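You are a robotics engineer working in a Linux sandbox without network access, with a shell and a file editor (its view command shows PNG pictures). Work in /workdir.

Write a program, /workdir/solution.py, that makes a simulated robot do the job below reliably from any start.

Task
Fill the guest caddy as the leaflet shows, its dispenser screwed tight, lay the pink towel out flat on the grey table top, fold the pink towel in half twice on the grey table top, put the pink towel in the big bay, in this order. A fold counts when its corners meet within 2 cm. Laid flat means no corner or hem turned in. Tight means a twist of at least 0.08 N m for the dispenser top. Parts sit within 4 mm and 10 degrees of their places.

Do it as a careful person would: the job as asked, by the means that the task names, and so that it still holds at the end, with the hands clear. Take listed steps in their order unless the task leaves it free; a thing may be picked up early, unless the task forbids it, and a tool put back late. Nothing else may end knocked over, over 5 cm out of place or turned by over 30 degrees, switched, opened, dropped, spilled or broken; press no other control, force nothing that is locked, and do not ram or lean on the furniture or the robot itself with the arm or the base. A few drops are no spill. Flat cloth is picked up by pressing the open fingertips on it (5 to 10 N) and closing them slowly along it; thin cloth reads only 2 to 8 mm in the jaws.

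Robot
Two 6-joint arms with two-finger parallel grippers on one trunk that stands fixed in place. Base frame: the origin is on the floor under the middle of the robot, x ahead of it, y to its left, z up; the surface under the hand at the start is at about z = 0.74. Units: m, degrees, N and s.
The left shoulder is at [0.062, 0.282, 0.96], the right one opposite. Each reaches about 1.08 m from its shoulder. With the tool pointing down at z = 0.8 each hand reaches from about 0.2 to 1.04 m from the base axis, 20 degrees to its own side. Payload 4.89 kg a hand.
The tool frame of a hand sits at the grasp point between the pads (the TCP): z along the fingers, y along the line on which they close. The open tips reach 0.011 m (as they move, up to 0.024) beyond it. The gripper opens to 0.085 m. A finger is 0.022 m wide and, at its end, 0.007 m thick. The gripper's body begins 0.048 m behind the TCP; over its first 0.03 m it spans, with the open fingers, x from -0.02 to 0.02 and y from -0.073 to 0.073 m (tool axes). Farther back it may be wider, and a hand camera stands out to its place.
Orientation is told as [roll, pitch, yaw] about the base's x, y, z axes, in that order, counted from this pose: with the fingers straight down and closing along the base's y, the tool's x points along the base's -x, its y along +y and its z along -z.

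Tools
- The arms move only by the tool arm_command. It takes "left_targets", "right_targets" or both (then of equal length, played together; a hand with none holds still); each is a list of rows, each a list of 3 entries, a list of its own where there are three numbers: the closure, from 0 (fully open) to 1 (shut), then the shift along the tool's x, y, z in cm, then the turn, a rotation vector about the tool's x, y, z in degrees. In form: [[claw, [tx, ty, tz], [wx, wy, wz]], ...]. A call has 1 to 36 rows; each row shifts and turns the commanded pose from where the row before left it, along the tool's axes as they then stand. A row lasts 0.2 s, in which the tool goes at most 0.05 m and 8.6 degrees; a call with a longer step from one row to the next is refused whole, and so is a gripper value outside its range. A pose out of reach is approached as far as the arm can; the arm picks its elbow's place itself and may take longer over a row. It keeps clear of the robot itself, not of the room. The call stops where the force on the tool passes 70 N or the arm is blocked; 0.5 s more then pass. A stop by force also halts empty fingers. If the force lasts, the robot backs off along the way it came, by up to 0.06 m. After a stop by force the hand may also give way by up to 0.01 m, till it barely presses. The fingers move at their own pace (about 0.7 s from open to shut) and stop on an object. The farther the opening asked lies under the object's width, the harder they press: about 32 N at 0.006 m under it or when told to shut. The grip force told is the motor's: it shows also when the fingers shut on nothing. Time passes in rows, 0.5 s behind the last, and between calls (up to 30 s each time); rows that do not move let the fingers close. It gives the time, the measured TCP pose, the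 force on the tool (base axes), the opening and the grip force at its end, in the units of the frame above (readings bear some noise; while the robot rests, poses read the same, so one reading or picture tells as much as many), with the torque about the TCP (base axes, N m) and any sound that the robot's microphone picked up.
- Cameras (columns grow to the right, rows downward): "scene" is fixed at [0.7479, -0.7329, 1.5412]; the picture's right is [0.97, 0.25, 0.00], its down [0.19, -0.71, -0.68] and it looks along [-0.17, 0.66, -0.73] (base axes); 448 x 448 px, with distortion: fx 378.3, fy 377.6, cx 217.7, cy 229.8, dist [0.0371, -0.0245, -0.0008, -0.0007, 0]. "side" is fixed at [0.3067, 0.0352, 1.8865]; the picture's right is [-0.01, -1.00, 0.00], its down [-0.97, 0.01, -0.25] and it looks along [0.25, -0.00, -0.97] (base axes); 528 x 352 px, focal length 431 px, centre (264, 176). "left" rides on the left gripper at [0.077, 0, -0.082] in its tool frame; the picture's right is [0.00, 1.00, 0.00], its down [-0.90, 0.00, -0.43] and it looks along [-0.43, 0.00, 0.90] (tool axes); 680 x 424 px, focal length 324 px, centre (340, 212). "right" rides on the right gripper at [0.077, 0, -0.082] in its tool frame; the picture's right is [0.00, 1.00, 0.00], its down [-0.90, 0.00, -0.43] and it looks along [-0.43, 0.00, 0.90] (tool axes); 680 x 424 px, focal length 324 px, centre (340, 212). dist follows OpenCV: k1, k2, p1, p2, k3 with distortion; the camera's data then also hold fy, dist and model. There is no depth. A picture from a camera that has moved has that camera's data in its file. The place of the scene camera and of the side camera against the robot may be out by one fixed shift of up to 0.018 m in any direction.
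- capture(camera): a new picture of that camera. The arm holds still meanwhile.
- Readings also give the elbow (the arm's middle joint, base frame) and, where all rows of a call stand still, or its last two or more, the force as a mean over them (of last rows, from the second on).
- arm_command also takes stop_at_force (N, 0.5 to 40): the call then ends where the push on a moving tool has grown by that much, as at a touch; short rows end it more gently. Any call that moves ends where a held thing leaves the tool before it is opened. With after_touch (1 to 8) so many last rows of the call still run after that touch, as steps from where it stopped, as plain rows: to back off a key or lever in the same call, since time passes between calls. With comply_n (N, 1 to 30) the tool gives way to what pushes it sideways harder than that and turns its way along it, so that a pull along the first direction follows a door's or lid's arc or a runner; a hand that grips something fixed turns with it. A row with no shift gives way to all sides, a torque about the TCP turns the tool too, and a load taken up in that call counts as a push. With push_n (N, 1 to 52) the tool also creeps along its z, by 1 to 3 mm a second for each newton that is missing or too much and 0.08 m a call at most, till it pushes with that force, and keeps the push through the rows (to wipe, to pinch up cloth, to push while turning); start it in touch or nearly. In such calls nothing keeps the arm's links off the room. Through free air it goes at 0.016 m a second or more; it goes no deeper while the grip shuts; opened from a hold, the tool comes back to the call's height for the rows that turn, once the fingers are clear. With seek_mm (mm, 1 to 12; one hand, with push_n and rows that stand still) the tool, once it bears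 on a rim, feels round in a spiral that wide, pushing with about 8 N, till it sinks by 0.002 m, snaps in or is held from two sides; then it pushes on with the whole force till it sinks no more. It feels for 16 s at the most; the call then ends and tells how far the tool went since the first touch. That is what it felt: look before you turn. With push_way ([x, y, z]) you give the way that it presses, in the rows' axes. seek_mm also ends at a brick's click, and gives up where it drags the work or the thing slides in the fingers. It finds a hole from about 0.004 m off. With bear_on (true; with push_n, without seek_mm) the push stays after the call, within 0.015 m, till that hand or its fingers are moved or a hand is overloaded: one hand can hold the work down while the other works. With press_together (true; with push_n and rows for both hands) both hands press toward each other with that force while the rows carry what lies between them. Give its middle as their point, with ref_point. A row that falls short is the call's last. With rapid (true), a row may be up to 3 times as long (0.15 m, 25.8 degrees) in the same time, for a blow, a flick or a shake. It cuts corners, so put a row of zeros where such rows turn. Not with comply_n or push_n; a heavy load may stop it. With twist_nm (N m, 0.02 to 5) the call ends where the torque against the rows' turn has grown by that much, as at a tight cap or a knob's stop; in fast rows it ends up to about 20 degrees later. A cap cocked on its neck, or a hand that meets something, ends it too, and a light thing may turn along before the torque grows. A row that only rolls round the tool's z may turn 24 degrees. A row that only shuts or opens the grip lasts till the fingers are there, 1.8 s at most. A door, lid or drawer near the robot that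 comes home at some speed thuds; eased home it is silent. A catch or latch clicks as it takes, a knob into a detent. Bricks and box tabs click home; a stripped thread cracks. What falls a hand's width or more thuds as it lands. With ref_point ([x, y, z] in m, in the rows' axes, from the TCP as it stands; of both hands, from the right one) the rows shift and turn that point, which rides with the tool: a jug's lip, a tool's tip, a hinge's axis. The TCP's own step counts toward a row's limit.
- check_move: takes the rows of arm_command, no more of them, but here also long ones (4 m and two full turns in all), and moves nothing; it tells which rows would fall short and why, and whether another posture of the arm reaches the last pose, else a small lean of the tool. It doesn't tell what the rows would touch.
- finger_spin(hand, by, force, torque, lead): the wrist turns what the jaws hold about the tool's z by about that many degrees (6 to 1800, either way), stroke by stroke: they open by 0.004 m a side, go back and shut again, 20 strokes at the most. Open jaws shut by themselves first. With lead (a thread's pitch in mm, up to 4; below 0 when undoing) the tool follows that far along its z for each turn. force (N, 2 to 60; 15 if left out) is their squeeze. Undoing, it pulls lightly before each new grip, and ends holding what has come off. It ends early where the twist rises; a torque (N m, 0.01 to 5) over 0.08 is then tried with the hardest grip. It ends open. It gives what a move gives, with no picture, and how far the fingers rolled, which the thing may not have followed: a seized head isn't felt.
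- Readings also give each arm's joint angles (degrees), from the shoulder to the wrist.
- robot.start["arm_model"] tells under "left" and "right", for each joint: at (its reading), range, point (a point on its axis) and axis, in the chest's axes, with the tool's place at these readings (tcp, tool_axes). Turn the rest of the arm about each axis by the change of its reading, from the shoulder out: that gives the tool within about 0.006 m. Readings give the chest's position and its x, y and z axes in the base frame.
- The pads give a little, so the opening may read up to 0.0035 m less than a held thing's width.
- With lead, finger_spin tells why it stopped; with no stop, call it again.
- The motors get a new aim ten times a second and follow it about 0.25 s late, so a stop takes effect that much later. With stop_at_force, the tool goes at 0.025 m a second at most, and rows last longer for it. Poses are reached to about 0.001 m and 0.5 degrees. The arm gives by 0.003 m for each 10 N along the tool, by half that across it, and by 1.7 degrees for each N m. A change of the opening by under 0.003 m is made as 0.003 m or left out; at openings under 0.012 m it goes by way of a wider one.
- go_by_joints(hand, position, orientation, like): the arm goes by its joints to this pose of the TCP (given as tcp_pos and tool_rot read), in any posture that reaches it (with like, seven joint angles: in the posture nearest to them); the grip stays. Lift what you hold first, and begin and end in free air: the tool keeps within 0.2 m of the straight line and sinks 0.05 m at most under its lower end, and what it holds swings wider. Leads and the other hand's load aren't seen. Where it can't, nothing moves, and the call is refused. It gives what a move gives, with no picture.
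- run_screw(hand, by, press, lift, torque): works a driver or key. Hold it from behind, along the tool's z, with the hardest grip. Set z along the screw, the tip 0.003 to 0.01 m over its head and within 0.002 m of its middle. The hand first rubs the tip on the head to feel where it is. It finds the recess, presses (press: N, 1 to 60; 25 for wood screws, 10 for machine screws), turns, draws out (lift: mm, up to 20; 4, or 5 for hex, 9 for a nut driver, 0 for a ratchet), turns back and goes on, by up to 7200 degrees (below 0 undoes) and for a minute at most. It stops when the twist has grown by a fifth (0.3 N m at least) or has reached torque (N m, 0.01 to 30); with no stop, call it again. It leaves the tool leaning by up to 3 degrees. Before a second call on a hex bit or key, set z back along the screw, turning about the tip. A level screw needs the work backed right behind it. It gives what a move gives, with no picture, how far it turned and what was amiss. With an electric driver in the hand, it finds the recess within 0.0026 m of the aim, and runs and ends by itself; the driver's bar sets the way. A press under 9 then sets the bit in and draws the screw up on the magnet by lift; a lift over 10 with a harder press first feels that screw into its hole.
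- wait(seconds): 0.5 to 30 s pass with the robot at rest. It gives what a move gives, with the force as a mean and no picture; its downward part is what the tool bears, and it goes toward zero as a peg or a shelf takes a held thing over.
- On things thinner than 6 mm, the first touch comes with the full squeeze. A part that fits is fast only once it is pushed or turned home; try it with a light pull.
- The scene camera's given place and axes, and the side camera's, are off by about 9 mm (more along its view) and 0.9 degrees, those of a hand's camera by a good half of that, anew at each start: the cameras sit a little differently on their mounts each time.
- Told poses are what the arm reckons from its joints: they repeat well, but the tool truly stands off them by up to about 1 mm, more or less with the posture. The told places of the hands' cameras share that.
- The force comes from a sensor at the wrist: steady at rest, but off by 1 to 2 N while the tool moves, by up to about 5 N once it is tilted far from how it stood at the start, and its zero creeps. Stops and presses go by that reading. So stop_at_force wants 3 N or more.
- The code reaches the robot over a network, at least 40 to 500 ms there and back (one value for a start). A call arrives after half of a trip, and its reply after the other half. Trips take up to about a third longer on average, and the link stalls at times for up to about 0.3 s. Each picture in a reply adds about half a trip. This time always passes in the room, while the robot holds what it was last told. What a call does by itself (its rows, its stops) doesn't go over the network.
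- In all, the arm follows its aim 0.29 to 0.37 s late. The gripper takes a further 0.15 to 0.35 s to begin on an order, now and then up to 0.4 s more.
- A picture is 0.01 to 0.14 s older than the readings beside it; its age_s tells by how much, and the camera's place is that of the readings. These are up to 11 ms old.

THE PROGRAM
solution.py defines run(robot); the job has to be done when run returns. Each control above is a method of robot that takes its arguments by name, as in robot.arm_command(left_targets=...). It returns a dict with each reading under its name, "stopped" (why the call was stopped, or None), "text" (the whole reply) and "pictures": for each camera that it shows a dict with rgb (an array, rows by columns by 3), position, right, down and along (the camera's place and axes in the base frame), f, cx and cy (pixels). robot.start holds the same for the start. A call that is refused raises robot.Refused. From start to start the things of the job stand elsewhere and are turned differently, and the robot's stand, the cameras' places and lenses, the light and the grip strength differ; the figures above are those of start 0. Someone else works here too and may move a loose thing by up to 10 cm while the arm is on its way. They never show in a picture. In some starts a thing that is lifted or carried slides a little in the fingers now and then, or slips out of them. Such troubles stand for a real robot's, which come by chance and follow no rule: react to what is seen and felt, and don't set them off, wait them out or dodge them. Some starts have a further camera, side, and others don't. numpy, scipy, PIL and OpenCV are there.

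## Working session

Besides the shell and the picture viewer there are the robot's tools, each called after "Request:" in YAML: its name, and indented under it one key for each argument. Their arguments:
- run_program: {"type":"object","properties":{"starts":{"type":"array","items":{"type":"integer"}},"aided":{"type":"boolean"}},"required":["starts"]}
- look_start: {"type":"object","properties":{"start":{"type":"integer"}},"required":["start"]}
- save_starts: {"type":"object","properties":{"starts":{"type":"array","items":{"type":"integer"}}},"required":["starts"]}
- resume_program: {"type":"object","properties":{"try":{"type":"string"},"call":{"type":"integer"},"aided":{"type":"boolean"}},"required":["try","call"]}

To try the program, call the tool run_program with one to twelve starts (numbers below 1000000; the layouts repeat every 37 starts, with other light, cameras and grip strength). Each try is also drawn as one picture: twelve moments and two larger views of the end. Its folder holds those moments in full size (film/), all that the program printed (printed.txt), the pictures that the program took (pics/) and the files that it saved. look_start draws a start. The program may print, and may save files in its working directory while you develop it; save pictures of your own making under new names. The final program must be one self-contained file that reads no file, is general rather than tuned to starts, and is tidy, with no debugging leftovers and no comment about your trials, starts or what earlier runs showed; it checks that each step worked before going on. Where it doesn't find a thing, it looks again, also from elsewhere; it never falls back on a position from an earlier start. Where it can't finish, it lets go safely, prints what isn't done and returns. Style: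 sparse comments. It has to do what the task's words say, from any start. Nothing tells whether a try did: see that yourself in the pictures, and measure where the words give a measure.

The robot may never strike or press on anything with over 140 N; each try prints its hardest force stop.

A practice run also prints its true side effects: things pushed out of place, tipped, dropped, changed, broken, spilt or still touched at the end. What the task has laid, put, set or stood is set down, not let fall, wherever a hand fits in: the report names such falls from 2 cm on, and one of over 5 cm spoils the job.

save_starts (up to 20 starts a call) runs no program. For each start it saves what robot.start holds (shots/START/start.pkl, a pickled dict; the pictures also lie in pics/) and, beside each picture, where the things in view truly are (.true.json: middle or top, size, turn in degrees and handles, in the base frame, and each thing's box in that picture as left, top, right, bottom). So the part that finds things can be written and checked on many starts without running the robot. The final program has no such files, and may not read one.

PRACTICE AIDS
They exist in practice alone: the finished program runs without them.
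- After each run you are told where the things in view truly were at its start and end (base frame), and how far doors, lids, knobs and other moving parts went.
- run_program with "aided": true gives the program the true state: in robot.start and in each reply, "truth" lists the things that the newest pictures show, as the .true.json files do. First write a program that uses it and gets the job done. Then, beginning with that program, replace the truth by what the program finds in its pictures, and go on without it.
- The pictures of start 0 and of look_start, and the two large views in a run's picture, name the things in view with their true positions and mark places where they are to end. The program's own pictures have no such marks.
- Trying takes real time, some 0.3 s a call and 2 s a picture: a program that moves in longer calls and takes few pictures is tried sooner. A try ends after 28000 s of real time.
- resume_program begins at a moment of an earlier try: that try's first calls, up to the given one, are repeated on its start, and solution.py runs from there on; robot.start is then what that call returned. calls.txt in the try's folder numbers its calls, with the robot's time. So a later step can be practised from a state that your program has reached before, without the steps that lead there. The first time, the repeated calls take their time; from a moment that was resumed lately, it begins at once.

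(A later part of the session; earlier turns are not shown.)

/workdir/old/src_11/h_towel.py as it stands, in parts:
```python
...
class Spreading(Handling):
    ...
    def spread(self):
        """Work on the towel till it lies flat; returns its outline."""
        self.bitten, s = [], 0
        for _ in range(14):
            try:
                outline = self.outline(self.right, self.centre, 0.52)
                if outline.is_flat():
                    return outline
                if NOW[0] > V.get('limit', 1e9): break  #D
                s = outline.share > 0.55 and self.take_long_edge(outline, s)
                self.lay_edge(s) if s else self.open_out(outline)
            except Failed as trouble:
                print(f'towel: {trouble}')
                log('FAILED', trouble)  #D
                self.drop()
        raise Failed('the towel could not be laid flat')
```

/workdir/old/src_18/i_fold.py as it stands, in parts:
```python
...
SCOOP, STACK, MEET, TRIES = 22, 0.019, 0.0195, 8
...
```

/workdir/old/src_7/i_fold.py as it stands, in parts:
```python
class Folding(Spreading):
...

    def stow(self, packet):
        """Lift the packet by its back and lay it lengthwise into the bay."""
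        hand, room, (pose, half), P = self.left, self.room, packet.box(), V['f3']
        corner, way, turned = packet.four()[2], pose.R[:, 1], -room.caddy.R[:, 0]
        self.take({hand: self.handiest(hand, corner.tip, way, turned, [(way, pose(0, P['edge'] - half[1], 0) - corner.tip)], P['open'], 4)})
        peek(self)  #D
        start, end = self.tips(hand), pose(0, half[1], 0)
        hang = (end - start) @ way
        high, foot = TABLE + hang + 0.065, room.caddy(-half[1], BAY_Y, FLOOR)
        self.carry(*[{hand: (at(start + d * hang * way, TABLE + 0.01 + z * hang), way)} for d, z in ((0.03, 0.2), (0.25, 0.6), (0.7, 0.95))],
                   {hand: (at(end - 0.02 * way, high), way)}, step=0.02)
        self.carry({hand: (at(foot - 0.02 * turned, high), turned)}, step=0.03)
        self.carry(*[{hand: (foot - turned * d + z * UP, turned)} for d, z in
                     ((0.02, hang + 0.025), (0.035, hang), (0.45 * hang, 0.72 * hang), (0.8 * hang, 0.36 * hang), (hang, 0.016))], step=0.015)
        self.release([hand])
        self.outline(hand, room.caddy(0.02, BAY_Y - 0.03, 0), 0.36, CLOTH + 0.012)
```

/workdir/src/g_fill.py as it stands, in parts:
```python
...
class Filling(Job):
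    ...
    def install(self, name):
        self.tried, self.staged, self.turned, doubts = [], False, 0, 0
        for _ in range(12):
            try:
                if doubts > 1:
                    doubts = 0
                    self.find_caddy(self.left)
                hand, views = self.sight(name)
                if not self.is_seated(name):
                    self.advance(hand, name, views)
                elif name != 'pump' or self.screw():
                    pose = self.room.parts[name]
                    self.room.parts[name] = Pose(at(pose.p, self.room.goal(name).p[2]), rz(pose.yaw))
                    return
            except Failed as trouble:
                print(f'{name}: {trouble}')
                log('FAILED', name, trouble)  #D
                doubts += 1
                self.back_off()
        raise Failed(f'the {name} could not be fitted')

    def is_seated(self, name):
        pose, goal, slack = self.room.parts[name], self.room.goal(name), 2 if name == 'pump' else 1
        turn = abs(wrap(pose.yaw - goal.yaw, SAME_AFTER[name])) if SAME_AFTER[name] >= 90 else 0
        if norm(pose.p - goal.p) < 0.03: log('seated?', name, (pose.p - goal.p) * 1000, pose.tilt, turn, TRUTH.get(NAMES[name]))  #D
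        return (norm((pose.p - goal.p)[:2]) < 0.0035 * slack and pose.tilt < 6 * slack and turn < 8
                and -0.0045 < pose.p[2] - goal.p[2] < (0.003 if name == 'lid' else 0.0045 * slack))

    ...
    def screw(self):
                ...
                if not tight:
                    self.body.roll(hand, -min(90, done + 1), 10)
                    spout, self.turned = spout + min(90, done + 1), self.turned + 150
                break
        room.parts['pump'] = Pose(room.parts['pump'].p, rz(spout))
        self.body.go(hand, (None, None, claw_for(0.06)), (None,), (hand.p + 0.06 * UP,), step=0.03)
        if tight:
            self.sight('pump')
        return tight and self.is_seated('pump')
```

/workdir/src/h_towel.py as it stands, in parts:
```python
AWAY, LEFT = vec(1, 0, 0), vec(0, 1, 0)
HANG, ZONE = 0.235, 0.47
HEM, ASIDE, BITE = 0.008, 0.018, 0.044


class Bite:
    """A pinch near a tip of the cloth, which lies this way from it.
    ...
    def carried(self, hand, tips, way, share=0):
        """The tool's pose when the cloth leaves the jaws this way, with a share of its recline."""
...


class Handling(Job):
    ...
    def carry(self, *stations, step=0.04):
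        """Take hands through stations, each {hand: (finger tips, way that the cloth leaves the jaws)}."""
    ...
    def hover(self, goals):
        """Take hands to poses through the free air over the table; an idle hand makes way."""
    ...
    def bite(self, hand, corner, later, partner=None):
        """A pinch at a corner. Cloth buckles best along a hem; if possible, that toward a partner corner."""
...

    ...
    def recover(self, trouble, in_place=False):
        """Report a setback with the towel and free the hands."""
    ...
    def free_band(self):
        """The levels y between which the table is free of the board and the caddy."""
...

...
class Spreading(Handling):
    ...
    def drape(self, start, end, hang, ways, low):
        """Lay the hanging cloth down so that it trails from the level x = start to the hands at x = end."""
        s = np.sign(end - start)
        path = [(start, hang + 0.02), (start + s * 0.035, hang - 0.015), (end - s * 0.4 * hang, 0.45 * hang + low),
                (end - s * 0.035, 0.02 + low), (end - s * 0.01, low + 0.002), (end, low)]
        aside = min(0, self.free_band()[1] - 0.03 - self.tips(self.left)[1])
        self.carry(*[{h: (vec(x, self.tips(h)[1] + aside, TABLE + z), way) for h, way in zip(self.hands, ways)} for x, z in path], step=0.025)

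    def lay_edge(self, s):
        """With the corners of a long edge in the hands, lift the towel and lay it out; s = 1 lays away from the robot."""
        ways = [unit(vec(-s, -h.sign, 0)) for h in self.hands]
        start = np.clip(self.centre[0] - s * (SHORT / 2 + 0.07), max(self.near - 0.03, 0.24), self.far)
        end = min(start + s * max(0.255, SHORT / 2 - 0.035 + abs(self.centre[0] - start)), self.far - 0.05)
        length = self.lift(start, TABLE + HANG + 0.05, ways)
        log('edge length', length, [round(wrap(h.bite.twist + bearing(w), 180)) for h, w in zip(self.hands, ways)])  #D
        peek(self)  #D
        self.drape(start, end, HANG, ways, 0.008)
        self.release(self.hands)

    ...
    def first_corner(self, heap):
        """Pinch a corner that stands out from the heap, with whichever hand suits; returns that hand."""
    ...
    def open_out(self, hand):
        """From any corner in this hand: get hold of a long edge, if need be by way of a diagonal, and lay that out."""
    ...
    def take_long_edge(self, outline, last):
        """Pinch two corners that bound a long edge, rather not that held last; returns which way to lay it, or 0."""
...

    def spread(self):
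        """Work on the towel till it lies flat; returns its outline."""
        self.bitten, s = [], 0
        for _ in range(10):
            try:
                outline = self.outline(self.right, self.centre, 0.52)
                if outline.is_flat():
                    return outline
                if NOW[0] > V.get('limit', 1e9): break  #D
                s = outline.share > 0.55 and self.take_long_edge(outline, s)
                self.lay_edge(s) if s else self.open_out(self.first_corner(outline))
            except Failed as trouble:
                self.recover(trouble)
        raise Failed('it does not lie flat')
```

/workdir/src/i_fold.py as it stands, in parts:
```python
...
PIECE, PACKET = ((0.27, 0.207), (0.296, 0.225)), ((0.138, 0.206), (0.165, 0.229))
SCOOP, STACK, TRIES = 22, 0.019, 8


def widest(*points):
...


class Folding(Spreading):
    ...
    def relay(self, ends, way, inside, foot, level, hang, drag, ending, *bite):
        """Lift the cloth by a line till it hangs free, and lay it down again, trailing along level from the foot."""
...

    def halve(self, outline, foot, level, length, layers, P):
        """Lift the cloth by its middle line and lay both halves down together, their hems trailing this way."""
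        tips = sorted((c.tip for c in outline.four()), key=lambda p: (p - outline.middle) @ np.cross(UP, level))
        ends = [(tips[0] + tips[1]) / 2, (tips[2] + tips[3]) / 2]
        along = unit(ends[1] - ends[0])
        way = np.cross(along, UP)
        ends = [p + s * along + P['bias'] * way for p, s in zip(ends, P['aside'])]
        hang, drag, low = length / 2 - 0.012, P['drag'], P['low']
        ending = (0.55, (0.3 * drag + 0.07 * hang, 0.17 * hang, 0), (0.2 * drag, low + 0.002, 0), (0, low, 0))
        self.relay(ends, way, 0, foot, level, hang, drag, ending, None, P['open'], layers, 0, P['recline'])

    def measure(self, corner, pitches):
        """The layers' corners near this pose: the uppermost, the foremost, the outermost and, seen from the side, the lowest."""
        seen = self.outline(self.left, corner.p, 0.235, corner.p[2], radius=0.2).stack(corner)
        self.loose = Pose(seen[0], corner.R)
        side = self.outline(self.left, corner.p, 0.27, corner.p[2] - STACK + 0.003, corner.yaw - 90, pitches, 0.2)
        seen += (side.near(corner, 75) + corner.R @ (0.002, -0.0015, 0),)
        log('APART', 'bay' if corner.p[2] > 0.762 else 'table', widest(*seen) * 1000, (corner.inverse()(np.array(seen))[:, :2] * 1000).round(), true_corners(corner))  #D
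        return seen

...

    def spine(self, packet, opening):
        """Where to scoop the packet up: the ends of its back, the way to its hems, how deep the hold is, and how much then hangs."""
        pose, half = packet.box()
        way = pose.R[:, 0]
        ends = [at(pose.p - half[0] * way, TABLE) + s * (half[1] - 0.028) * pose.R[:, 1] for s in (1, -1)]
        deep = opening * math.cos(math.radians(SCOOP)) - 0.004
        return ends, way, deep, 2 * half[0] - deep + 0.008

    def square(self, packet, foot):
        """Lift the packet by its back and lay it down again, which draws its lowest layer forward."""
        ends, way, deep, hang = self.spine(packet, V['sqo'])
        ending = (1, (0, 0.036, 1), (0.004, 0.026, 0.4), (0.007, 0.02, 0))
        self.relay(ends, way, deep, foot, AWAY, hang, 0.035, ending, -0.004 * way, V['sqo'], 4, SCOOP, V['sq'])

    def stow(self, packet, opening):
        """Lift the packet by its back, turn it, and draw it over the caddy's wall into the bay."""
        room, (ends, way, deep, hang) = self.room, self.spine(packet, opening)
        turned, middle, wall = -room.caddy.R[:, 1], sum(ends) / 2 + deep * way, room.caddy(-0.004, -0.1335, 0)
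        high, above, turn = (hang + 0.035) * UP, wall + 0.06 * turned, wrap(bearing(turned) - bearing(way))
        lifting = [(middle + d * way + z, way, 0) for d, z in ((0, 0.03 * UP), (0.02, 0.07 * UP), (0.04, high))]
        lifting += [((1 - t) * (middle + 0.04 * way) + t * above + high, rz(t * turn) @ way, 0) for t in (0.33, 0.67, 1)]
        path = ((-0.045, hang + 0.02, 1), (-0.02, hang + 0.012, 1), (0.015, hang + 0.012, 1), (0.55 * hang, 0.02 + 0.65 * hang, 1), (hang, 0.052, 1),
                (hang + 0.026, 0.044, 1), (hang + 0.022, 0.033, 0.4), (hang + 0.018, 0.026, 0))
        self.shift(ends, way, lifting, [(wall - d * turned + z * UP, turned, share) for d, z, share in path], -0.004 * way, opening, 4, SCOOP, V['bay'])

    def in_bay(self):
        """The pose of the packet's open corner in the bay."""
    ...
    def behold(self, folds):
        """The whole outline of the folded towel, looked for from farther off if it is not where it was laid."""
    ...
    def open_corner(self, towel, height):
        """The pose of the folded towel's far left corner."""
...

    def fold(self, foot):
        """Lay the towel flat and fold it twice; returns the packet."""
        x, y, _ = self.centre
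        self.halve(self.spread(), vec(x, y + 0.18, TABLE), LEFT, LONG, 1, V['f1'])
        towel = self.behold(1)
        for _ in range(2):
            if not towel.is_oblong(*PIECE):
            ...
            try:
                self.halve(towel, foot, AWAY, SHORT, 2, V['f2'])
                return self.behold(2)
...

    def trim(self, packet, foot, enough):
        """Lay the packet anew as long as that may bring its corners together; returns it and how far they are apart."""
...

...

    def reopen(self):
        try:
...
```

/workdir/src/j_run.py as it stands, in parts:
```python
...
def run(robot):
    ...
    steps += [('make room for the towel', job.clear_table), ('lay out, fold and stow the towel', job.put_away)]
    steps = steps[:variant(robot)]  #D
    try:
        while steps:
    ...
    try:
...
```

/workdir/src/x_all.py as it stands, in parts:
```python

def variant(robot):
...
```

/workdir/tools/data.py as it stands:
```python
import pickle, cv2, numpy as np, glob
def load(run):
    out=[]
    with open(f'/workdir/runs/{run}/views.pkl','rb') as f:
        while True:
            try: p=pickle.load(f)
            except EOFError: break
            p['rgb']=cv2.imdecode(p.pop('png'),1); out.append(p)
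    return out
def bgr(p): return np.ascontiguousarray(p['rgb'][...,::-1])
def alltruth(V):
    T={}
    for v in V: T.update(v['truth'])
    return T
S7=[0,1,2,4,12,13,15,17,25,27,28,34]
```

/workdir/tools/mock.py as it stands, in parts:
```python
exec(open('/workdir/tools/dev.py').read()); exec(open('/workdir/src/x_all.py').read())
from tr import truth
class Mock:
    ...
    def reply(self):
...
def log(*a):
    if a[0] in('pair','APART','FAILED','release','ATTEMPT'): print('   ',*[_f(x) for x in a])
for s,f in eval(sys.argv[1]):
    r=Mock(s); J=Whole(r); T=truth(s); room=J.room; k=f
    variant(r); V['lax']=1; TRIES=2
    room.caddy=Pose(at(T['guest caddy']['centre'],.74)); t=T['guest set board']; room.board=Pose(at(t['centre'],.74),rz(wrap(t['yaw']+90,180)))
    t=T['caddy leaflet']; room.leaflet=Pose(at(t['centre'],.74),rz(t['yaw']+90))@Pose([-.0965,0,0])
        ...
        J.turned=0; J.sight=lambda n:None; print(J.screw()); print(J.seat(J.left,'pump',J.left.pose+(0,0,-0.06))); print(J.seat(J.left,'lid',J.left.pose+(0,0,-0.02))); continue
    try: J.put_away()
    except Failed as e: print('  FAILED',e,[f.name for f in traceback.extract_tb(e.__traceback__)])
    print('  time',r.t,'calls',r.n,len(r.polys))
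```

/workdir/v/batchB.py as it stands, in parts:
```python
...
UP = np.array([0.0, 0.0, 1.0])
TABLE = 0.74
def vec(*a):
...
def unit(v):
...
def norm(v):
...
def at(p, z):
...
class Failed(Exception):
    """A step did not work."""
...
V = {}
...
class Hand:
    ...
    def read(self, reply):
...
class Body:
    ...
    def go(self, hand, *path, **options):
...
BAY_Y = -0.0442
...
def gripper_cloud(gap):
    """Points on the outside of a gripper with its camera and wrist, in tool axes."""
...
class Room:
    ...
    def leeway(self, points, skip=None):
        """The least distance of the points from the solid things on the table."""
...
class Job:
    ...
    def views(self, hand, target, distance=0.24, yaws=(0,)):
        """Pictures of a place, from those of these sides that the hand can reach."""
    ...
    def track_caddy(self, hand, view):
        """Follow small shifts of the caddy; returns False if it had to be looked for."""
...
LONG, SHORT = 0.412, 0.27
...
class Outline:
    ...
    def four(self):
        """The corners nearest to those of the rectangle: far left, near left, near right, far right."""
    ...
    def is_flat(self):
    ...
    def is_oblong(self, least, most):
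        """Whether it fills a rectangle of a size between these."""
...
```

```bash
cd /workdir && python - <<'E'
def sub(p, old, new):
    s=open(p).read(); assert s.count(old)==1,(p,old,s.count(old)); open(p,'w').write(s.replace(old,new))
def between(p,a,b,new):
    s=open(p).read(); i=s.index(a); j=s.index(b,i) if b else len(s); open(p,'w').write(s[:i]+new+s[j:])
g='src/g_fill.py'
sub(g,"""                if not self.is_seated(name):
""","""                if not self.is_seated(name, 3 if name == 'pump' else 1):
""")
sub(g,"""    def is_seated(self, name):
        pose, goal, slack = self.room.parts[name], self.room.goal(name), 2 if name == 'pump' else 1
""","""    def is_seated(self, name, slack):
        pose, goal = self.room.parts[name], self.room.goal(name)
""")
sub(g,"return tight and self.is_seated('pump')","return tight and self.is_seated('pump', 2)")
h='src/h_towel.py'
between(h,"        aside = min(0, self.free_band()[1] - 0.03","    def lay_edge",'''        aside, lanes = min(0, self.free_band()[1] - 0.03 - self.tips(self.left)[1]), []
        for h, way in zip(self.hands, ways):
            places = [vec(x, self.tips(h)[1] + aside, TABLE + z) for x, z in path]
            lanes.append([(p, way) for p in places + self.dodge(h, places, way)])
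        self.carry(*[dict(zip(self.hands, station)) for station in zip(*lanes)], step=0.025)

    def dodge(self, hand, places, way):
        """The least shift toward the other hand with which the gripper passes everything on its way through these places."""
        clouds = [hand.bite.carried(hand, p, way)(gripper_cloud(0.01)) for p in places]
        swept = np.vstack([a + t * (b - a) for a, b in zip(clouds, clouds[1:]) for t in (0.25, 0.5, 0.75, 1)])
        shift = max(np.linspace(0, -0.08 * hand.sign * LEFT, 9), key=lambda d: min(self.room.leeway(swept + d), 0.002))
        if norm(shift): log('dodge', hand.side, shift, self.room.leeway(swept))  #D
        return shift

''')
between(h,"    def spread(self):",None,'''    def find_towel(self):
        """The towel's outline, seen from over its place or else from either side of that."""
        for hand, aside in ((self.right, 0), (self.left, 0.25), (self.right, -0.25)):
            with contextlib.suppress(Failed):
                outline = self.outline(hand, self.centre + aside * LEFT, 0.52)
                if outline.share > 0.1:
                    return outline
        raise Failed('it is not to be seen')

    def strip(self):
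        """Should the towel cling to an open finger of the left hand, hold it down and draw that hand out of it."""
        hand, other, c = self.left, self.right, self.centre
        self.hover({})
        self.body.go(hand, (at(hand.p, TABLE + 0.5),), *[(c + y * LEFT + z * UP,) for y, z in ((-0.1, 0.46), (-0.1, 0.36), (0.02, 0.17), (0.15, 0.07))])
        self.body.go(other, (c - 0.08 * LEFT + 0.2 * UP, None, 1.0), (c - 0.08 * LEFT + 0.045 * UP,))
        self.body.go(other, *[(None,)] * 10, push_n=15, bear_on=True)
        self.body.go(hand, (hand.p + 0.25 * UP,), stop_at_force=25)
        self.body.go(other, (other.p + 0.06 * UP, None, 0.0))

    def overdue(self, grace=0):
        return self.body.reply['time_s'] - self.robot.start['time_s'] > PATIENCE + grace

    def spread(self):
        """Work on the towel till it lies flat; returns its outline."""
        self.bitten, s, stripped = [], 0, False
        for _ in range(10):
            outline = self.find_towel()
            if outline.is_flat():
                return outline
            if self.overdue(150):
                break
            try:
                if not (outline.whole or stripped) and outline.middle[1] > self.free_band()[1]:
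                    stripped = True
                    self.strip()
                    continue
                s = outline.share > 0.55 and self.take_long_edge(outline, s)
                self.lay_edge(s) if s else self.open_out(self.first_corner(outline))
            except Failed as trouble:
                self.recover(trouble)
        raise Failed('it does not lie flat')
''')
sub(h,"HEM, ASIDE, BITE = 0.008, 0.018, 0.044\n","HEM, ASIDE, BITE = 0.008, 0.018, 0.044\n# After so many seconds the towel is not opened out again.\nPATIENCE = 3000\n")
f='src/i_fold.py'
sub(f,"SCOOP, STACK, TRIES = 22, 0.019, 8\n",'''SCOOP, SCOOP_OPENING, STACK, MEET = 22, 0.065, 0.019, 0.0195
# For each fold: the pinch's opening, its offsets across and along the crease, the drag, the last height and the recline.
FOLDS = {1: (0.047, 0.001, (0.018, -0.018), 0.04, 0.004, 60), 2: (0.051, 0, (0.022, -0.03), 0.05, 0.012, 45)}
''')
between(f,"    def halve(","    def measure(",'''    def halve(self, outline, foot, level, length, layers):
        """Lift the cloth by its middle line and lay both halves down together, their hems trailing this way."""
        opening, across, asides, drag, low, recline = FOLDS[layers]
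        tips = sorted((c.tip for c in outline.four()), key=lambda p: (p - outline.middle) @ np.cross(UP, level))
        ends = [(tips[0] + tips[1]) / 2, (tips[2] + tips[3]) / 2]
        along = unit(ends[1] - ends[0])
        way, hang = np.cross(along, UP), length / 2 - 0.012
        ends = [p + s * along + across * way for p, s in zip(ends, asides)]
        ending = (0.55, (0.3 * drag + 0.07 * hang, 0.17 * hang, 0), (0.2 * drag, low + 0.002, 0), (0, low, 0))
        self.relay(ends, way, 0, foot, level, hang, drag, ending, None, opening, layers, 0, recline)

''')
sub(f,"def spine(self, packet, opening):","def spine(self, packet):")
sub(f,"deep = opening * math.cos","deep = SCOOP_OPENING * math.cos")
sub(f,"self.spine(packet, V['sqo'])","self.spine(packet)")
sub(f,"V['sqo'], 4, SCOOP, V['sq'])","SCOOP_OPENING, 4, SCOOP, -25)")
sub(f,"def stow(self, packet, opening):","def stow(self, packet):")
sub(f,"self.room, self.spine(packet, opening)","self.room, self.spine(packet)")
sub(f,"        self.shift(ends, way, lifting, [(wall - d * turned + z * UP, turned, share) for d, z, share in path], -0.004 * way, opening, 4, SCOOP, V['bay'])",
"        laying = [(wall - d * turned + z * UP, turned, share) for d, z, share in path]\n        self.shift(ends, way, lifting, laying, -0.004 * way, SCOOP_OPENING, 4, SCOOP, -40)")
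sub(f,"LEFT, LONG, 1, V['f1'])","LEFT, LONG, 1)")
sub(f,"AWAY, SHORT, 2, V['f2'])","AWAY, SHORT, 2)")
between(f,"    def trim(","    def reopen(",'''    def trim(self, packet, foot):
        """Square the packet, and again as long as that may bring its corners together; returns it and how far they are apart."""
        for k in range(6):
            self.loose = corner = self.open_corner(packet, STACK)
            if not packet.is_oblong(*PACKET):
                raise Failed('the second fold does not lie well')
            top, front, side, bottom = self.measure(corner, (-33, -22, -10))
            apart = widest(top, front, side, bottom)
            if k and apart < MEET or k == 5 or widest(top, front) > 0.027 or apart > 0.045:
                print(f'towel: folded, its corners {apart * 1000:.0f} mm apart')
                return packet, apart
            self.loose = None
            self.square(packet, foot - 0.015 * AWAY)
            packet = self.behold(2)

    def put_in(self, packet):
        """Stow the packet; returns how far its corners are apart then."""
        self.loose = None
        for view in self.views(self.left, self.room.caddy(0, BAY_Y - 0.03, 0), 0.3):
            self.track_caddy(self.left, view)
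        self.stow(packet)
        apart = widest(*self.measure(self.in_bay(), (-8, 0, 8)))
        print(f'towel: in the bay, its corners {apart * 1000:.0f} mm apart')
        return apart

    def put_away(self):
        """Lay the towel flat, fold it twice and stow it; whenever its corners do not meet, open it and begin anew."""
        foot = vec(min(self.far - 0.03, max(self.centre[0] + 0.15, 0.66)), self.centre[1] + 0.04, TABLE)
        self.loose = None
        for k in range(14):
            log('ATTEMPT', k + 1)  #D
            try:
                self.reopen()
                packet, apart = self.trim(self.fold(foot), foot)
                if (apart < MEET or self.overdue()) and max(apart, self.put_in(packet)) < MEET:
                    return
            except Failed as trouble:
                self.recover(trouble)
            if self.overdue():
                break
        raise Failed('the towel is not folded well and in the bay')

''')
sub(f,"for k in range(14):\n            log('ATTEMPT', k + 1)  #D","for _ in range(14):\n            log('ATTEMPT', _ + 1)  #D")
sub('src/j_run.py',"    steps = steps[:variant(robot)]  #D\n","")
sub('tools/mock.py',"; exec(open('/workdir/src/x_all.py').read())","")
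sub('tools/mock.py',"    variant(r); V['lax']=1; TRIES=2\n","    MEET=1; PATIENCE=600\n")
sub('tools/mock.py',"'release','ATTEMPT')","'release','ATTEMPT','dodge')")
sub('tools/mock.py',"    try: J.put_away()\n","    if os.environ.get('STRIP'): J.strip(); J.hover({}); print(r.t); continue\n    try: J.put_away()\n")
E
grep -h "^ *[0-9]*   O .*" runs/037_start*/log.txt | grep whole | sed 's/.*area \([0-9.]*\).*/\1/' | sort -n | head -5 | tr '\n' ' '
timeout 550 python tools/mock.py "[(27,2),(33,1),(9,0),(13,0),(3,0)]" 2>&1 | cut -c1-170 | grep -v "pair"; STRIP=1 python tools/mock.py "[(27,2),(33,1),(9,0),(13,0),(3,0)]" 2>&1 | cut -c1-170
```

```text
0.054 0.070 0.071 0.141 0.144 start 27 [ 0.531 -0.163  0.74 ] 0.315 0.746 [-0.398  0.072]
    ATTEMPT 1
    APART table 2.125 [[8.0,4.0],[6.0,2.0],[6.0,3.0],[7.0,3.0]] 
    APART table 2.125 [[8.0,4.0],[6.0,2.0],[6.0,3.0],[8.0,3.0]] 
towel: folded, its corners 2 mm apart
    APART bay 3.457 [[8.0,7.0],[7.0,6.0],[7.0,6.0],[10.0,8.0]] 
towel: in the bay, its corners 3 mm apart
  time 299.30000000000007 calls 91 9
start 33 [ 0.586 -0.111  0.74 ] 0.415 0.766 [-0.346  0.124]
    ATTEMPT 1
    APART table 2.125 [[8.0,4.0],[6.0,2.0],[6.0,3.0],[7.0,3.0]] 
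    APART table 2.125 [[8.0,4.0],[6.0,2.0],[6.0,3.0],[8.0,3.0]] 
towel: folded, its corners 2 mm apart
    APART bay 3.457 [[8.0,7.0],[7.0,6.0],[7.0,6.0],[10.0,7.0]] 
towel: in the bay, its corners 3 mm apart
  time 299.3 calls 91 9
start 9 [ 0.373 -0.16   0.74 ] 0.215 0.553 [-0.395  0.075]
    ATTEMPT 1
  call 29 [('left', 'walls', 0.002)] 1
  call 30 [('left', 'walls', 0.002)] 1
    release right -0.300
    APART table 2.125 [[8.0,4.0],[6.0,2.0],[6.0,3.0],[7.0,3.0]] 
    APART table 2.125 [[8.0,4.0],[6.0,2.0],[6.0,3.0],[8.0,3.0]] 
towel: folded, its corners 2 mm apart
    APART bay 3.457 [[8.0,7.0],[7.0,6.0],[7.0,6.0],[10.0,8.0]] 
towel: in the bay, its corners 3 mm apart
  time 319.5 calls 99 9
Traceback (most recent call last):
  File "/workdir/tools/mock.py", line 54, in <module>
    room.caddy=Pose(at(T['guest caddy']['centre'],.74)); t=T['guest set board']; room.board=Pose(at(t['centre'],.74),rz(wrap(t['yaw']+90,180)))
                                                           ~^^^^^^^^^^^^^^^^^^^
KeyError: 'guest set board'
start 27 [ 0.531 -0.163  0.74 ] 0.315 0.746 [-0.398  0.072]
  call 10 [('left', 'reach', (0.53, -0.22, 1.2), 0), ('left', 'reach', (0.53, -0.26, 1.1), 0), ('left', 'reach', (0.53, -0.26, 1.13), 0)] 5
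43.9
start 33 [ 0.586 -0.111  0.74 ] 0.415 0.766 [-0.346  0.124]
  call 10 [('left', 'reach', (0.58, -0.16, 1.2), 0), ('left', 'reach', (0.59, -0.21, 1.1), 0), ('left', 'reach', (0.59, -0.21, 1.13), 0)] 5
44.1
start 9 [ 0.373 -0.16   0.74 ] 0.215 0.553 [-0.395  0.075]
44.1
Traceback (most recent call last):
  File "/workdir/tools/mock.py", line 54, in <module>
    room.caddy=Pose(at(T['guest caddy']['centre'],.74)); t=T['guest set board']; room.board=Pose(at(t['centre'],.74),rz(wrap(t['yaw']+90,180)))
                                                           ~^^^^^^^^^^^^^^^^^^^
KeyError: 'guest set board'
```

```bash
cd /workdir && grep -B4 "area 0.0[0-9]* whole" runs/037_start*/log.txt | cut -c1-150 | head -24; for d in runs/03[47]_start* runs/028_start*; do grep -A4 "ATTEMPT 1 \| zone " $d/log.txt | grep -m1 " O " | sed 's/.*area \([0-9.]* [a-z]*\).*/\1/'; done | sort | tr '\n' ';'
sed -i 's/((-0.1, 0.46), (-0.1, 0.36), (0.02, 0.17), (0.15, 0.07))/((0.05, 0.45), (-0.02, 0.33), (0.07, 0.17), (0.2, 0.07))/; s/c - 0.08 \* LEFT/c - 0.02 * LEFT/g' src/h_towel.py; STRIP=1 python tools/mock.py "[(27,2),(33,1),(9,0),(16,0),(3,0)]" 2>&1 | cut -c1-170
```

```text
runs/037_start9/log.txt- 680   T [[0.461,-0.022,0.75],[0.456,-0.023,0.743],[0.44,-0.017,0.743],[0.455,-0.016,0.761]] 0.260 0.782 sides [0.009,0.017,0.
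runs/037_start9/log.txt- 680   O [0.423,-0.114] -0.5 [0.083,0.2] area 0.142 cut  [0.46,-0.216]:0.5 [0.462,-0.017]:1.7
runs/037_start9/log.txt- 684 pic 67 l
runs/037_start9/log.txt- 684   T [[0.461,-0.022,0.75],[0.456,-0.023,0.743],[0.44,-0.017,0.743],[0.455,-0.016,0.761]] 0.260 0.782 sides [0.009,0.017,0.
runs/037_start9/log.txt: 684   O [0.412,-0.062] -33.5 [0.207,0.119] area 0.070 whole  
--
runs/037_start9/log.txt-1075   T [[0.462,-0.023,0.752],[0.455,-0.016,0.75],[0.442,-0.012,0.744],[0.455,-0.018,0.763]] 0.270 0.768 sides [0.01,0.015,0.
runs/037_start9/log.txt-1075   O [0.421,-0.113] -0.6 [0.082,0.205] area 0.141 cut  [0.451,-0.217]:0.6 [0.463,-0.022]:2.2
runs/037_start9/log.txt-1079 pic 89 l
runs/037_start9/log.txt-1079   T [[0.462,-0.023,0.752],[0.455,-0.016,0.75],[0.442,-0.012,0.744],[0.455,-0.018,0.763]] 0.270 0.768 sides [0.01,0.015,0.
runs/037_start9/log.txt:1079   O [0.42,-0.082] 44.3 [0.135,0.236] area 0.071 whole  [0.295,-0.049]:2.6 [0.325,-0.075]:2.9
--
runs/037_start9/log.txt-1117   T [[0.459,-0.02,0.754],[0.454,-0.016,0.75],[0.453,-0.02,0.744],[0.447,-0.016,0.763]] 0.270 0.771 sides [0.008,0.007,0.0
runs/037_start9/log.txt-1117   O [0.422,-0.116] -0.6 [0.08,0.202] area 0.137 cut  [0.456,-0.218]:0.7 [0.459,-0.015]:1.2
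runs/037_start9/log.txt-1120 pic 92 l
runs/037_start9/log.txt-1120   T [[0.459,-0.02,0.754],[0.454,-0.016,0.75],[0.453,-0.02,0.744],[0.447,-0.016,0.763]] 0.270 0.771 sides [0.008,0.007,0.0
runs/037_start9/log.txt:1120   O [0.416,-0.077] -42.6 [0.224,0.136] area 0.054 whole  [0.455,-0.022]:2.4
0.244 whole;0.251 whole;0.292 whole;0.296 whole;0.297 whole;0.300 whole;0.301 whole;0.301 whole;0.301 whole;0.301 whole;0.303 whole;0.303 whole;0.307 whole;0.307 whole;0.308 whole;0.308 whole;0.308 whole;0.309 whole;0.309 whole;0.310 whole;0.311 cut;0.313 cut;0.313 whole;0.317 whole;0.322 whole;0.322 whole;0.325 whole;0.337 whole;0.341 whole;0.342 whole;0.347 whole;0.351 whole;0.352 whole;0.371 whole;0.371 whole;start 27 [ 0.531 -0.163  0.74 ] 0.315 0.746 [-0.398  0.072]
42.9
start 33 [ 0.586 -0.111  0.74 ] 0.415 0.766 [-0.346  0.124]
42.9
start 9 [ 0.373 -0.16   0.74 ] 0.215 0.553 [-0.395  0.075]
43.099999999999994
start 16 [ 0.46 -0.16  0.74] 0.265 0.64 [-0.395  0.075]
42.9
start 3 [ 0.484 -0.06   0.74 ] 0.265 0.664 [-0.295  0.175]
43.099999999999994
```

```bash
cd /workdir && python tools/pv.py v/a.png 2 1 037_start9:678-686 037_start9:1115-1121 && sed -n 75,136p src/g_outline.py && grep -n "pink" src/c_view.py
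```

```text
        """Of the border near a pose, the point that stands out farthest at this bearing from its x."""
        points = self.points[self.real & (np.linalg.norm((self.points - corner.p)[:, :2], axis=1) < 0.07)]
        if len(points) < 20:
            raise Failed('the towel has been moved')
        return points[(points @ (corner.R @ heading(turn))).argmax()]

    def hem(self, corner, across, along):
        """The innermost edge on the cloth behind a corner, which faces the way across; returns a point on it and its direction."""
        xs, ys = np.arange(-0.09, 0.0061, 0.0005)[:, None], -np.arange(0.014, 0.061, 0.0015)[:, None, None]
        ways, edges = [along + slope * across for slope in np.arange(-0.24, 0.25, 0.03)], []
        for way in ways:
            light = sample(self.view.light, self.view.project(corner + xs * across + ys * way + 0.006 * UP))
            steps = np.median(gaussian_filter1d(light, 1.2, axis=1, order=1), axis=0)
            edges.append(np.abs(steps - median_filter(steps, 21)))
        edge = np.max(edges, axis=0)
        self.dbg = edge  #D
        k = next((k for k in range(50, len(xs)) if 0.016 + 2 * min(np.median(edge[:60]), 0.008) < edge[k] == edge[k - 7:k + 8].max()), len(xs) - 13)
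        return corner + xs[k] * across, ways[np.argmax(edges, axis=0)[k]]

    def stack(self, corner):
        """Of the layers' corners near this one (x across the hems, y across the side): the uppermost, the foremost, the outermost."""
        x, y, _ = corner.R.T
        front, side = self.near(corner, 17), self.near(corner, 81)
        p, a = self.hem(front + (side - front) @ y * y, x, y)
        q, b = self.hem(p, y, x)
        return crossing(p, a, q, b) - 0.0015 * y, front - 0.001 * (x + y), side - 0.0015 * y

    def flaps(self, middle):
        """Of the towel doubled along its diagonal, the corners that point away from the robot."""
        return [c for c in self.corners if c.inward[0] < -0.6 and c.fault < 3 and c.tip[0] > middle[0] - 0.06]

    def right_flap_on_top(self, middle):
        """Which of the two flaps lies uppermost."""
        right, left, shown = self.tip(heading(-25)), self.tip(heading(25)), self.flaps(middle)
        between = self.points[(self.points[:, 1] > right.tip[1]) & (self.points[:, 1] < left.tip[1]) & self.real
                              & (self.points[:, 0] > min(left.tip[0], right.tip[0]) - 0.09)]
        if len(shown) == 1 or len(between) < 15:
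            return (shown[0] if shown else right).tip[1] < middle[1]
        notch = between[((between - right.tip) @ np.cross(left.tip - right.tip, UP)).argmin()]
        return self.seam(notch, unit(notch - right.tip)) > self.seam(notch, unit(notch - left.tip))

    def box(self):
        """The enclosing rectangle: its pose, with x away from the robot, and its half sizes."""
        centre, size, turn = cv2.minAreaRect(np.float32(self.points[:, :2]))
        yaw = wrap(turn, 90)
        return Pose(at(centre, self.middle[2]), rz(yaw)), vec(*size[::1 if round((turn - yaw) / 90) % 2 == 0 else -1]) / 2

    def four(self):
        """The corners nearest to those of the rectangle: far left, near left, near right, far right."""
        pose, half = self.box()
        return [self.tip(pose.R @ unit(np.sign(p))) for p in frame(*half)]

    def is_flat(self):
        corners = self.four()
        tips = np.array([c.tip for c in corners])
        sides = np.linalg.norm(tips - np.roll(tips, -1, axis=0), axis=1) / (SHORT, LONG, SHORT, LONG)
        return (self.whole and (np.abs(sides - 1) < (0.04, 0.055) * 2).all() and max(c.fault for c in corners) < 2.2 and self.share > 0.99)

    def is_oblong(self, least, most):
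        """Whether it fills a rectangle of a size between these."""
        size = 2 * self.box()[1]
        return self.whole and (size > least).all() and (size < most).all() and self.share * LONG * SHORT > 0.905 * size.prod()
9:    'pink': (-12, 9, 0.2, 9),
78:            if name == 'pink':
```

View /workdir/v/a.png

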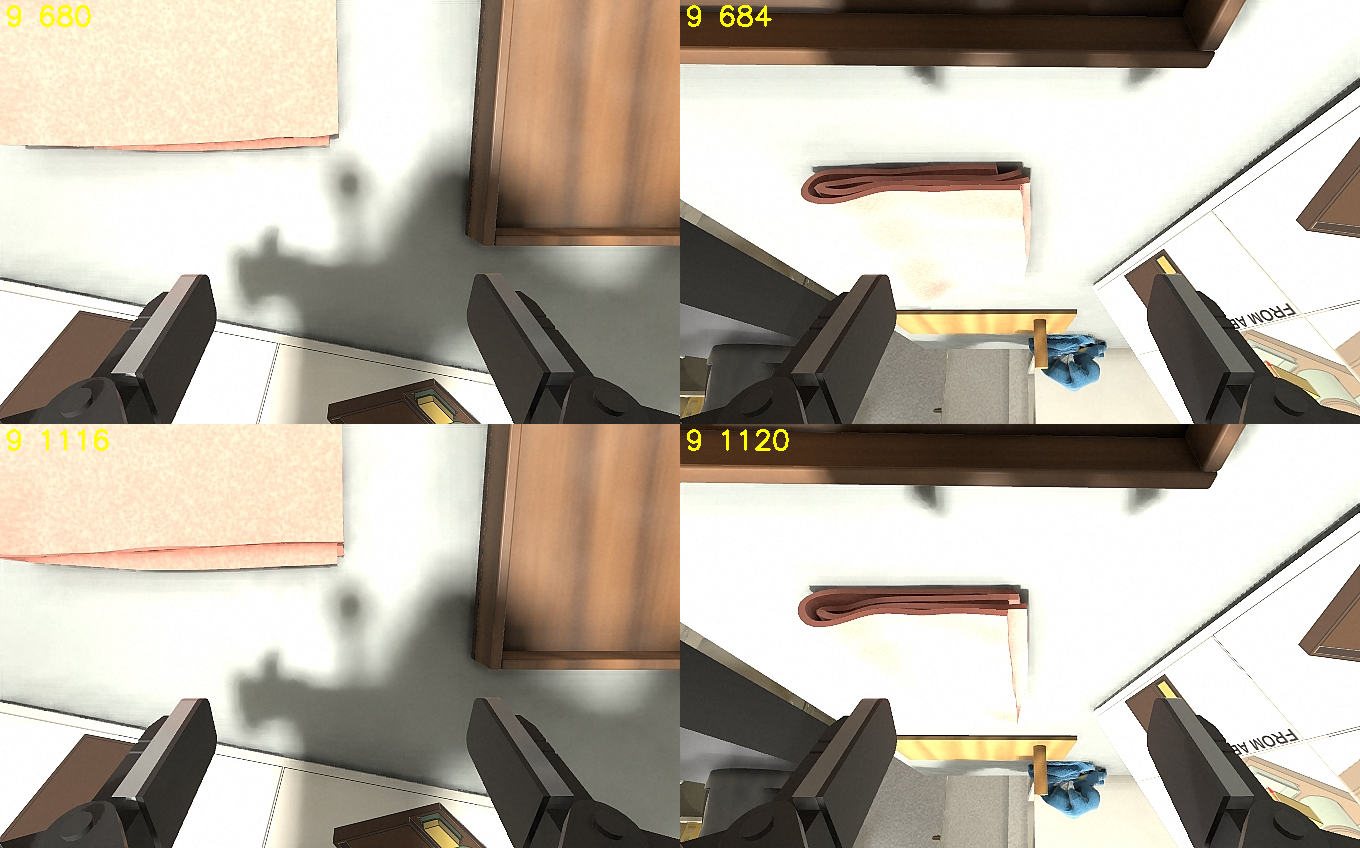

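```bash
cd /workdir && for s in 7 24; do grep -B7 -A6 "did not get down" runs/037_start$s/log.txt | cut -c1-135; echo; done; sed -n 60,98p src/a_base.py | grep -n -A3 "class Failed"; grep -n "print(" src/[b-w]_*.py | cut -c1-150
```

```text
 119 pic 20 l
 119 caddy [-0.902,0.971] 0.699 0.713 190 err [-0.7  1.9 -0.3] tilt 0/0
 119 refit pump 1 0.640 err [-0.   2.2  0.4] tilt 103/103
 119 plan pump left 4.818 w 0.032 0.048 yaw 92 lean 48 goal tilt 0
 124 pic 21 l
 124 refit pump 2 0.550 err [-2.1  2.6  8.3] tilt 102/103
 126 down l off [11.1 34.  28.4] yaw 95 F [0.1,1.2,1.5] gap 48.3 stopped in row 6 (left hand): the force on the tool changed by as much
 126 FAILED pump the fingers did not get down to it
 132 pic 22 l
 132 caddy [0.136,-0.052] 0.699 0.708 192 err [-0.6  1.9 -0.3] tilt 0/0
 132 refit pump 1 0.586 err [-0.1  2.1  0.4] tilt 103/103
 132 plan pump left 9.301 w 0.032 0.048 yaw 91 lean 48 goal tilt 0
 137 pic 23 l
 137 refit pump 2 0.524 err [-2.1  2.6  8.6] tilt 104/103
 140 down l off [11.  34.5 28. ] yaw 95 F [0.2,0.3,1.2] gap 48.3 stopped in row 5 (left hand): the force on the tool changed by as much
 140 FAILED pump the fingers did not get down to it
 146 pic 24 l
 149 pic 25 l
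 149 find caddy [-0.239,-1.502,-0.0] 0.669 0.805 err [-0.8  0.4 -0.3] tilt 0/0
 152 pic 26 l
 152 caddy [0.318,1.206] 0.746 0.692 194 err [-0.5  1.6 -0.3] tilt 0/0
 152 refit pump 1 0.592 err [-0.1  2.   0.4] tilt 103/103

  86 pic 16 r
  90 pic 17 r
  90 refit pump 2 0.480 err [2.4 3.8 7.5] tilt 109/103
  90 plan pump right 5.433 w 0.032 0.041 yaw 31 lean 12 goal tilt 103
  94 pic 18 r
  94 refit pump 3 0.730 err [0.1 1.  4.7] tilt 106/103
  98 down r off [-1.1 -0.5 21.3] yaw 37 F [0.0,-0.1,0.3] gap 40.5 stopped in row 14 (right hand): the force on the tool changed by as m
  98 FAILED pump the fingers did not get down to it
 103 pic 19 r
 106 pic 20 r
 106 refit pump 2 0.617 err [-0.   1.4 10.3] tilt 102/103
 106 plan pump right 8.520 w 0.032 0.041 yaw 32 lean 15 goal tilt 103
 110 pic 21 r
 110 refit pump 3 0.705 err [-0.  1.  6.] tilt 107/103

38:class Failed(Exception):
39-    """A step did not work."""
src/g_fill.py:28:                print(f'{name}: {trouble}')
src/h_towel.py:202:        print(f'towel: {trouble}')
src/h_towel.py:207:            print(f'towel: {again}')
src/i_fold.py:198:                print(f'towel: folded, its corners {apart * 1000:.0f} mm apart')
src/i_fold.py:211:        print(f'towel: in the bay, its corners {apart * 1000:.0f} mm apart')
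src/j_run.py:33:        print(f'Stopped: {trouble}. Not done: {"; ".join(what for what, _ in steps)}.')
src/j_run.py:37:        print(f'The hands could not be drawn back: {trouble}.')
```

```bash
cd /workdir && awk '$1>=152 && $1<=190' runs/037_start7/log.txt | cut -c1-125; grep -h "plan pump left\|down l" runs/037_start*/log.txt | grep -A1 "plan pump" | grep -v "^--" | cut -c1-90 | paste - - | cut -c1-150; python tools/pv.py v/a.png 2 1 037_start7:123-125 037_start7:136-138 037_start7:153-160
```

```text
 152 pic 26 l
 152 caddy [0.318,1.206] 0.746 0.692 194 err [-0.5  1.6 -0.3] tilt 0/0
 152 refit pump 1 0.592 err [-0.1  2.   0.4] tilt 103/103
 152 plan pump left 12.812 w 0.032 0.048 yaw 88 lean 49 goal tilt 0
 156 pic 27 l
 156 refit pump 2 0.249 err [-0.1  1.9  0.5] tilt 103/103
 160 down l off [-0.   0.3  0.4] yaw 88 F [1.5,1.6,1.7] gap 48.3 
 162 shut l [0.468,0.294,0.776] yaw 88 F [1.4,1.8,1.7] gap 32.0 
 163 lifted l [0.468,0.294,0.8] yaw 88 F [1.5,1.7,0.7] gap 32.0 
 168 pic 28 l
 168 in hand pump 0.282 [1.986,-0.008,0.56] [0.0,-1.3,-0.0] err [-0.4 -1.  -0.8] tilt 2/0
 168 caddy [0.0,0.0] 0.746 0.000 None err [-0.5  1.6 -0.3] tilt 0/0
 168 refit bottle 1 0.571 err [-2.7 -0.5  0.4] tilt 0/0
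 173 lower l off [ 0.  -1.1  6.9] yaw 84 F [-0.3,-0.8,-0.5] gap 32.0 stopped in row 21 (left hand): the force on the tool cha
 181 seek l off [ 2.5 -3.7  0. ] yaw 84 F [-1.1,-0.3,6.4] gap 32.0 stopped in row 1 (left hand): it sank and bears again, or 
 188 pic 29 l
 188 caddy [0.228,-1.083] 0.626 0.592 189 err [-0.3  0.5 -0.3] tilt 0/0
 188 refit pump 1 0.658 err [-0.8  2.2 -0.3] tilt 2/0
 188 seated? pump [2.032,0.06,0.479] 1.501 0 {'name': 'dispenser top', 'centre': [0.531, 0.412, 0.823], 'size': [0.032, 0.048
 125 plan pump left 6.695 w 0.032 0.048 yaw 87 lean 49 goal tilt 0	 134 down l off [ 0.6  0.6 -0.1] yaw 88 F [-1.3,-0.1,-0.9] gap 48.3 
 126 plan pump left 4.673 w 0.032 0.048 yaw 92 lean 48 goal tilt 0	 135 down l off [ 0.6  0.  -0.5] yaw 92 F [0.0,0.9,-1.0] gap 48.1 
 132 plan pump left 6.545 w 0.032 0.048 yaw 92 lean 48 goal tilt 0	 142 down l off [0.  1.6 2.1] yaw 92 F [2.5,0.8,0.5] gap 48.4 stopped in row 12 (le
 136 plan pump left 4.643 w 0.032 0.048 yaw 91 lean 48 goal tilt 0	 145 down l off [-0.2 -0.4  0.2] yaw 91 F [-1.4,2.9,0.4] gap 48.0 
 127 plan pump left 4.687 w 0.032 0.048 yaw 88 lean 48 goal tilt 0	 137 down l off [-0.3 -0.4 -0.9] yaw 88 F [2.7,0.7,1.3] gap 48.4 
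 132 plan pump left 7.722 w 0.032 0.048 yaw 90 lean 48 goal tilt 0	 137 plan pump left 6.771 w 0.032 0.048 yaw 93 lean 49 goal tilt 0
 143 down l off [ 0.2 -0.  -1.2] yaw 93 F [-1.0,1.4,0.1] gap 48.5 	 118 plan pump left 6.702 w 0.032 0.048 yaw 87 lean 49 goal tilt 0
 127 down l off [-0.4  0.  -0.2] yaw 86 F [1.8,-1.5,-1.9] gap 48.1 	 130 plan pump left 4.500 w 0.032 0.048 yaw 90 lean 48 goal tilt 0
 140 down l off [-0.6  0.7 -0.4] yaw 90 F [1.0,2.5,-0.5] gap 48.0 	 121 plan pump left 4.724 w 0.032 0.048 yaw 92 lean 48 goal tilt 0
 130 down l off [0.1 0.  0.9] yaw 92 F [0.7,1.7,-0.4] gap 48.0 	 118 plan pump left 4.722 w 0.032 0.048 yaw 92 lean 48 goal tilt 0
 127 down l off [ 0.5 -0.5 -0.4] yaw 92 F [0.6,1.4,-0.7] gap 48.4 	 119 plan pump left 4.818 w 0.032 0.048 yaw 92 lean 48 goal tilt 0
 126 down l off [11.1 34.  28.4] yaw 95 F [0.1,1.2,1.5] gap 48.3 stopped in row 6 (left ha	 132 plan pump left 9.301 w 0.032 0.048 yaw 91 lean 48 goal
 140 down l off [11.  34.5 28. ] yaw 95 F [0.2,0.3,1.2] gap 48.3 stopped in row 5 (left ha	 152 plan pump left 12.812 w 0.032 0.048 yaw 88 lean 49 goa
 160 down l off [-0.   0.3  0.4] yaw 88 F [1.5,1.6,1.7] gap 48.3 	 113 plan pump left 6.190 w 0.032 0.048 yaw 91 lean 48 goal tilt 0
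 121 down l off [0.4 0.3 0.6] yaw 91 F [0.7,-0.5,-0.6] gap 47.9 stopped in row 12 (left ha	
```

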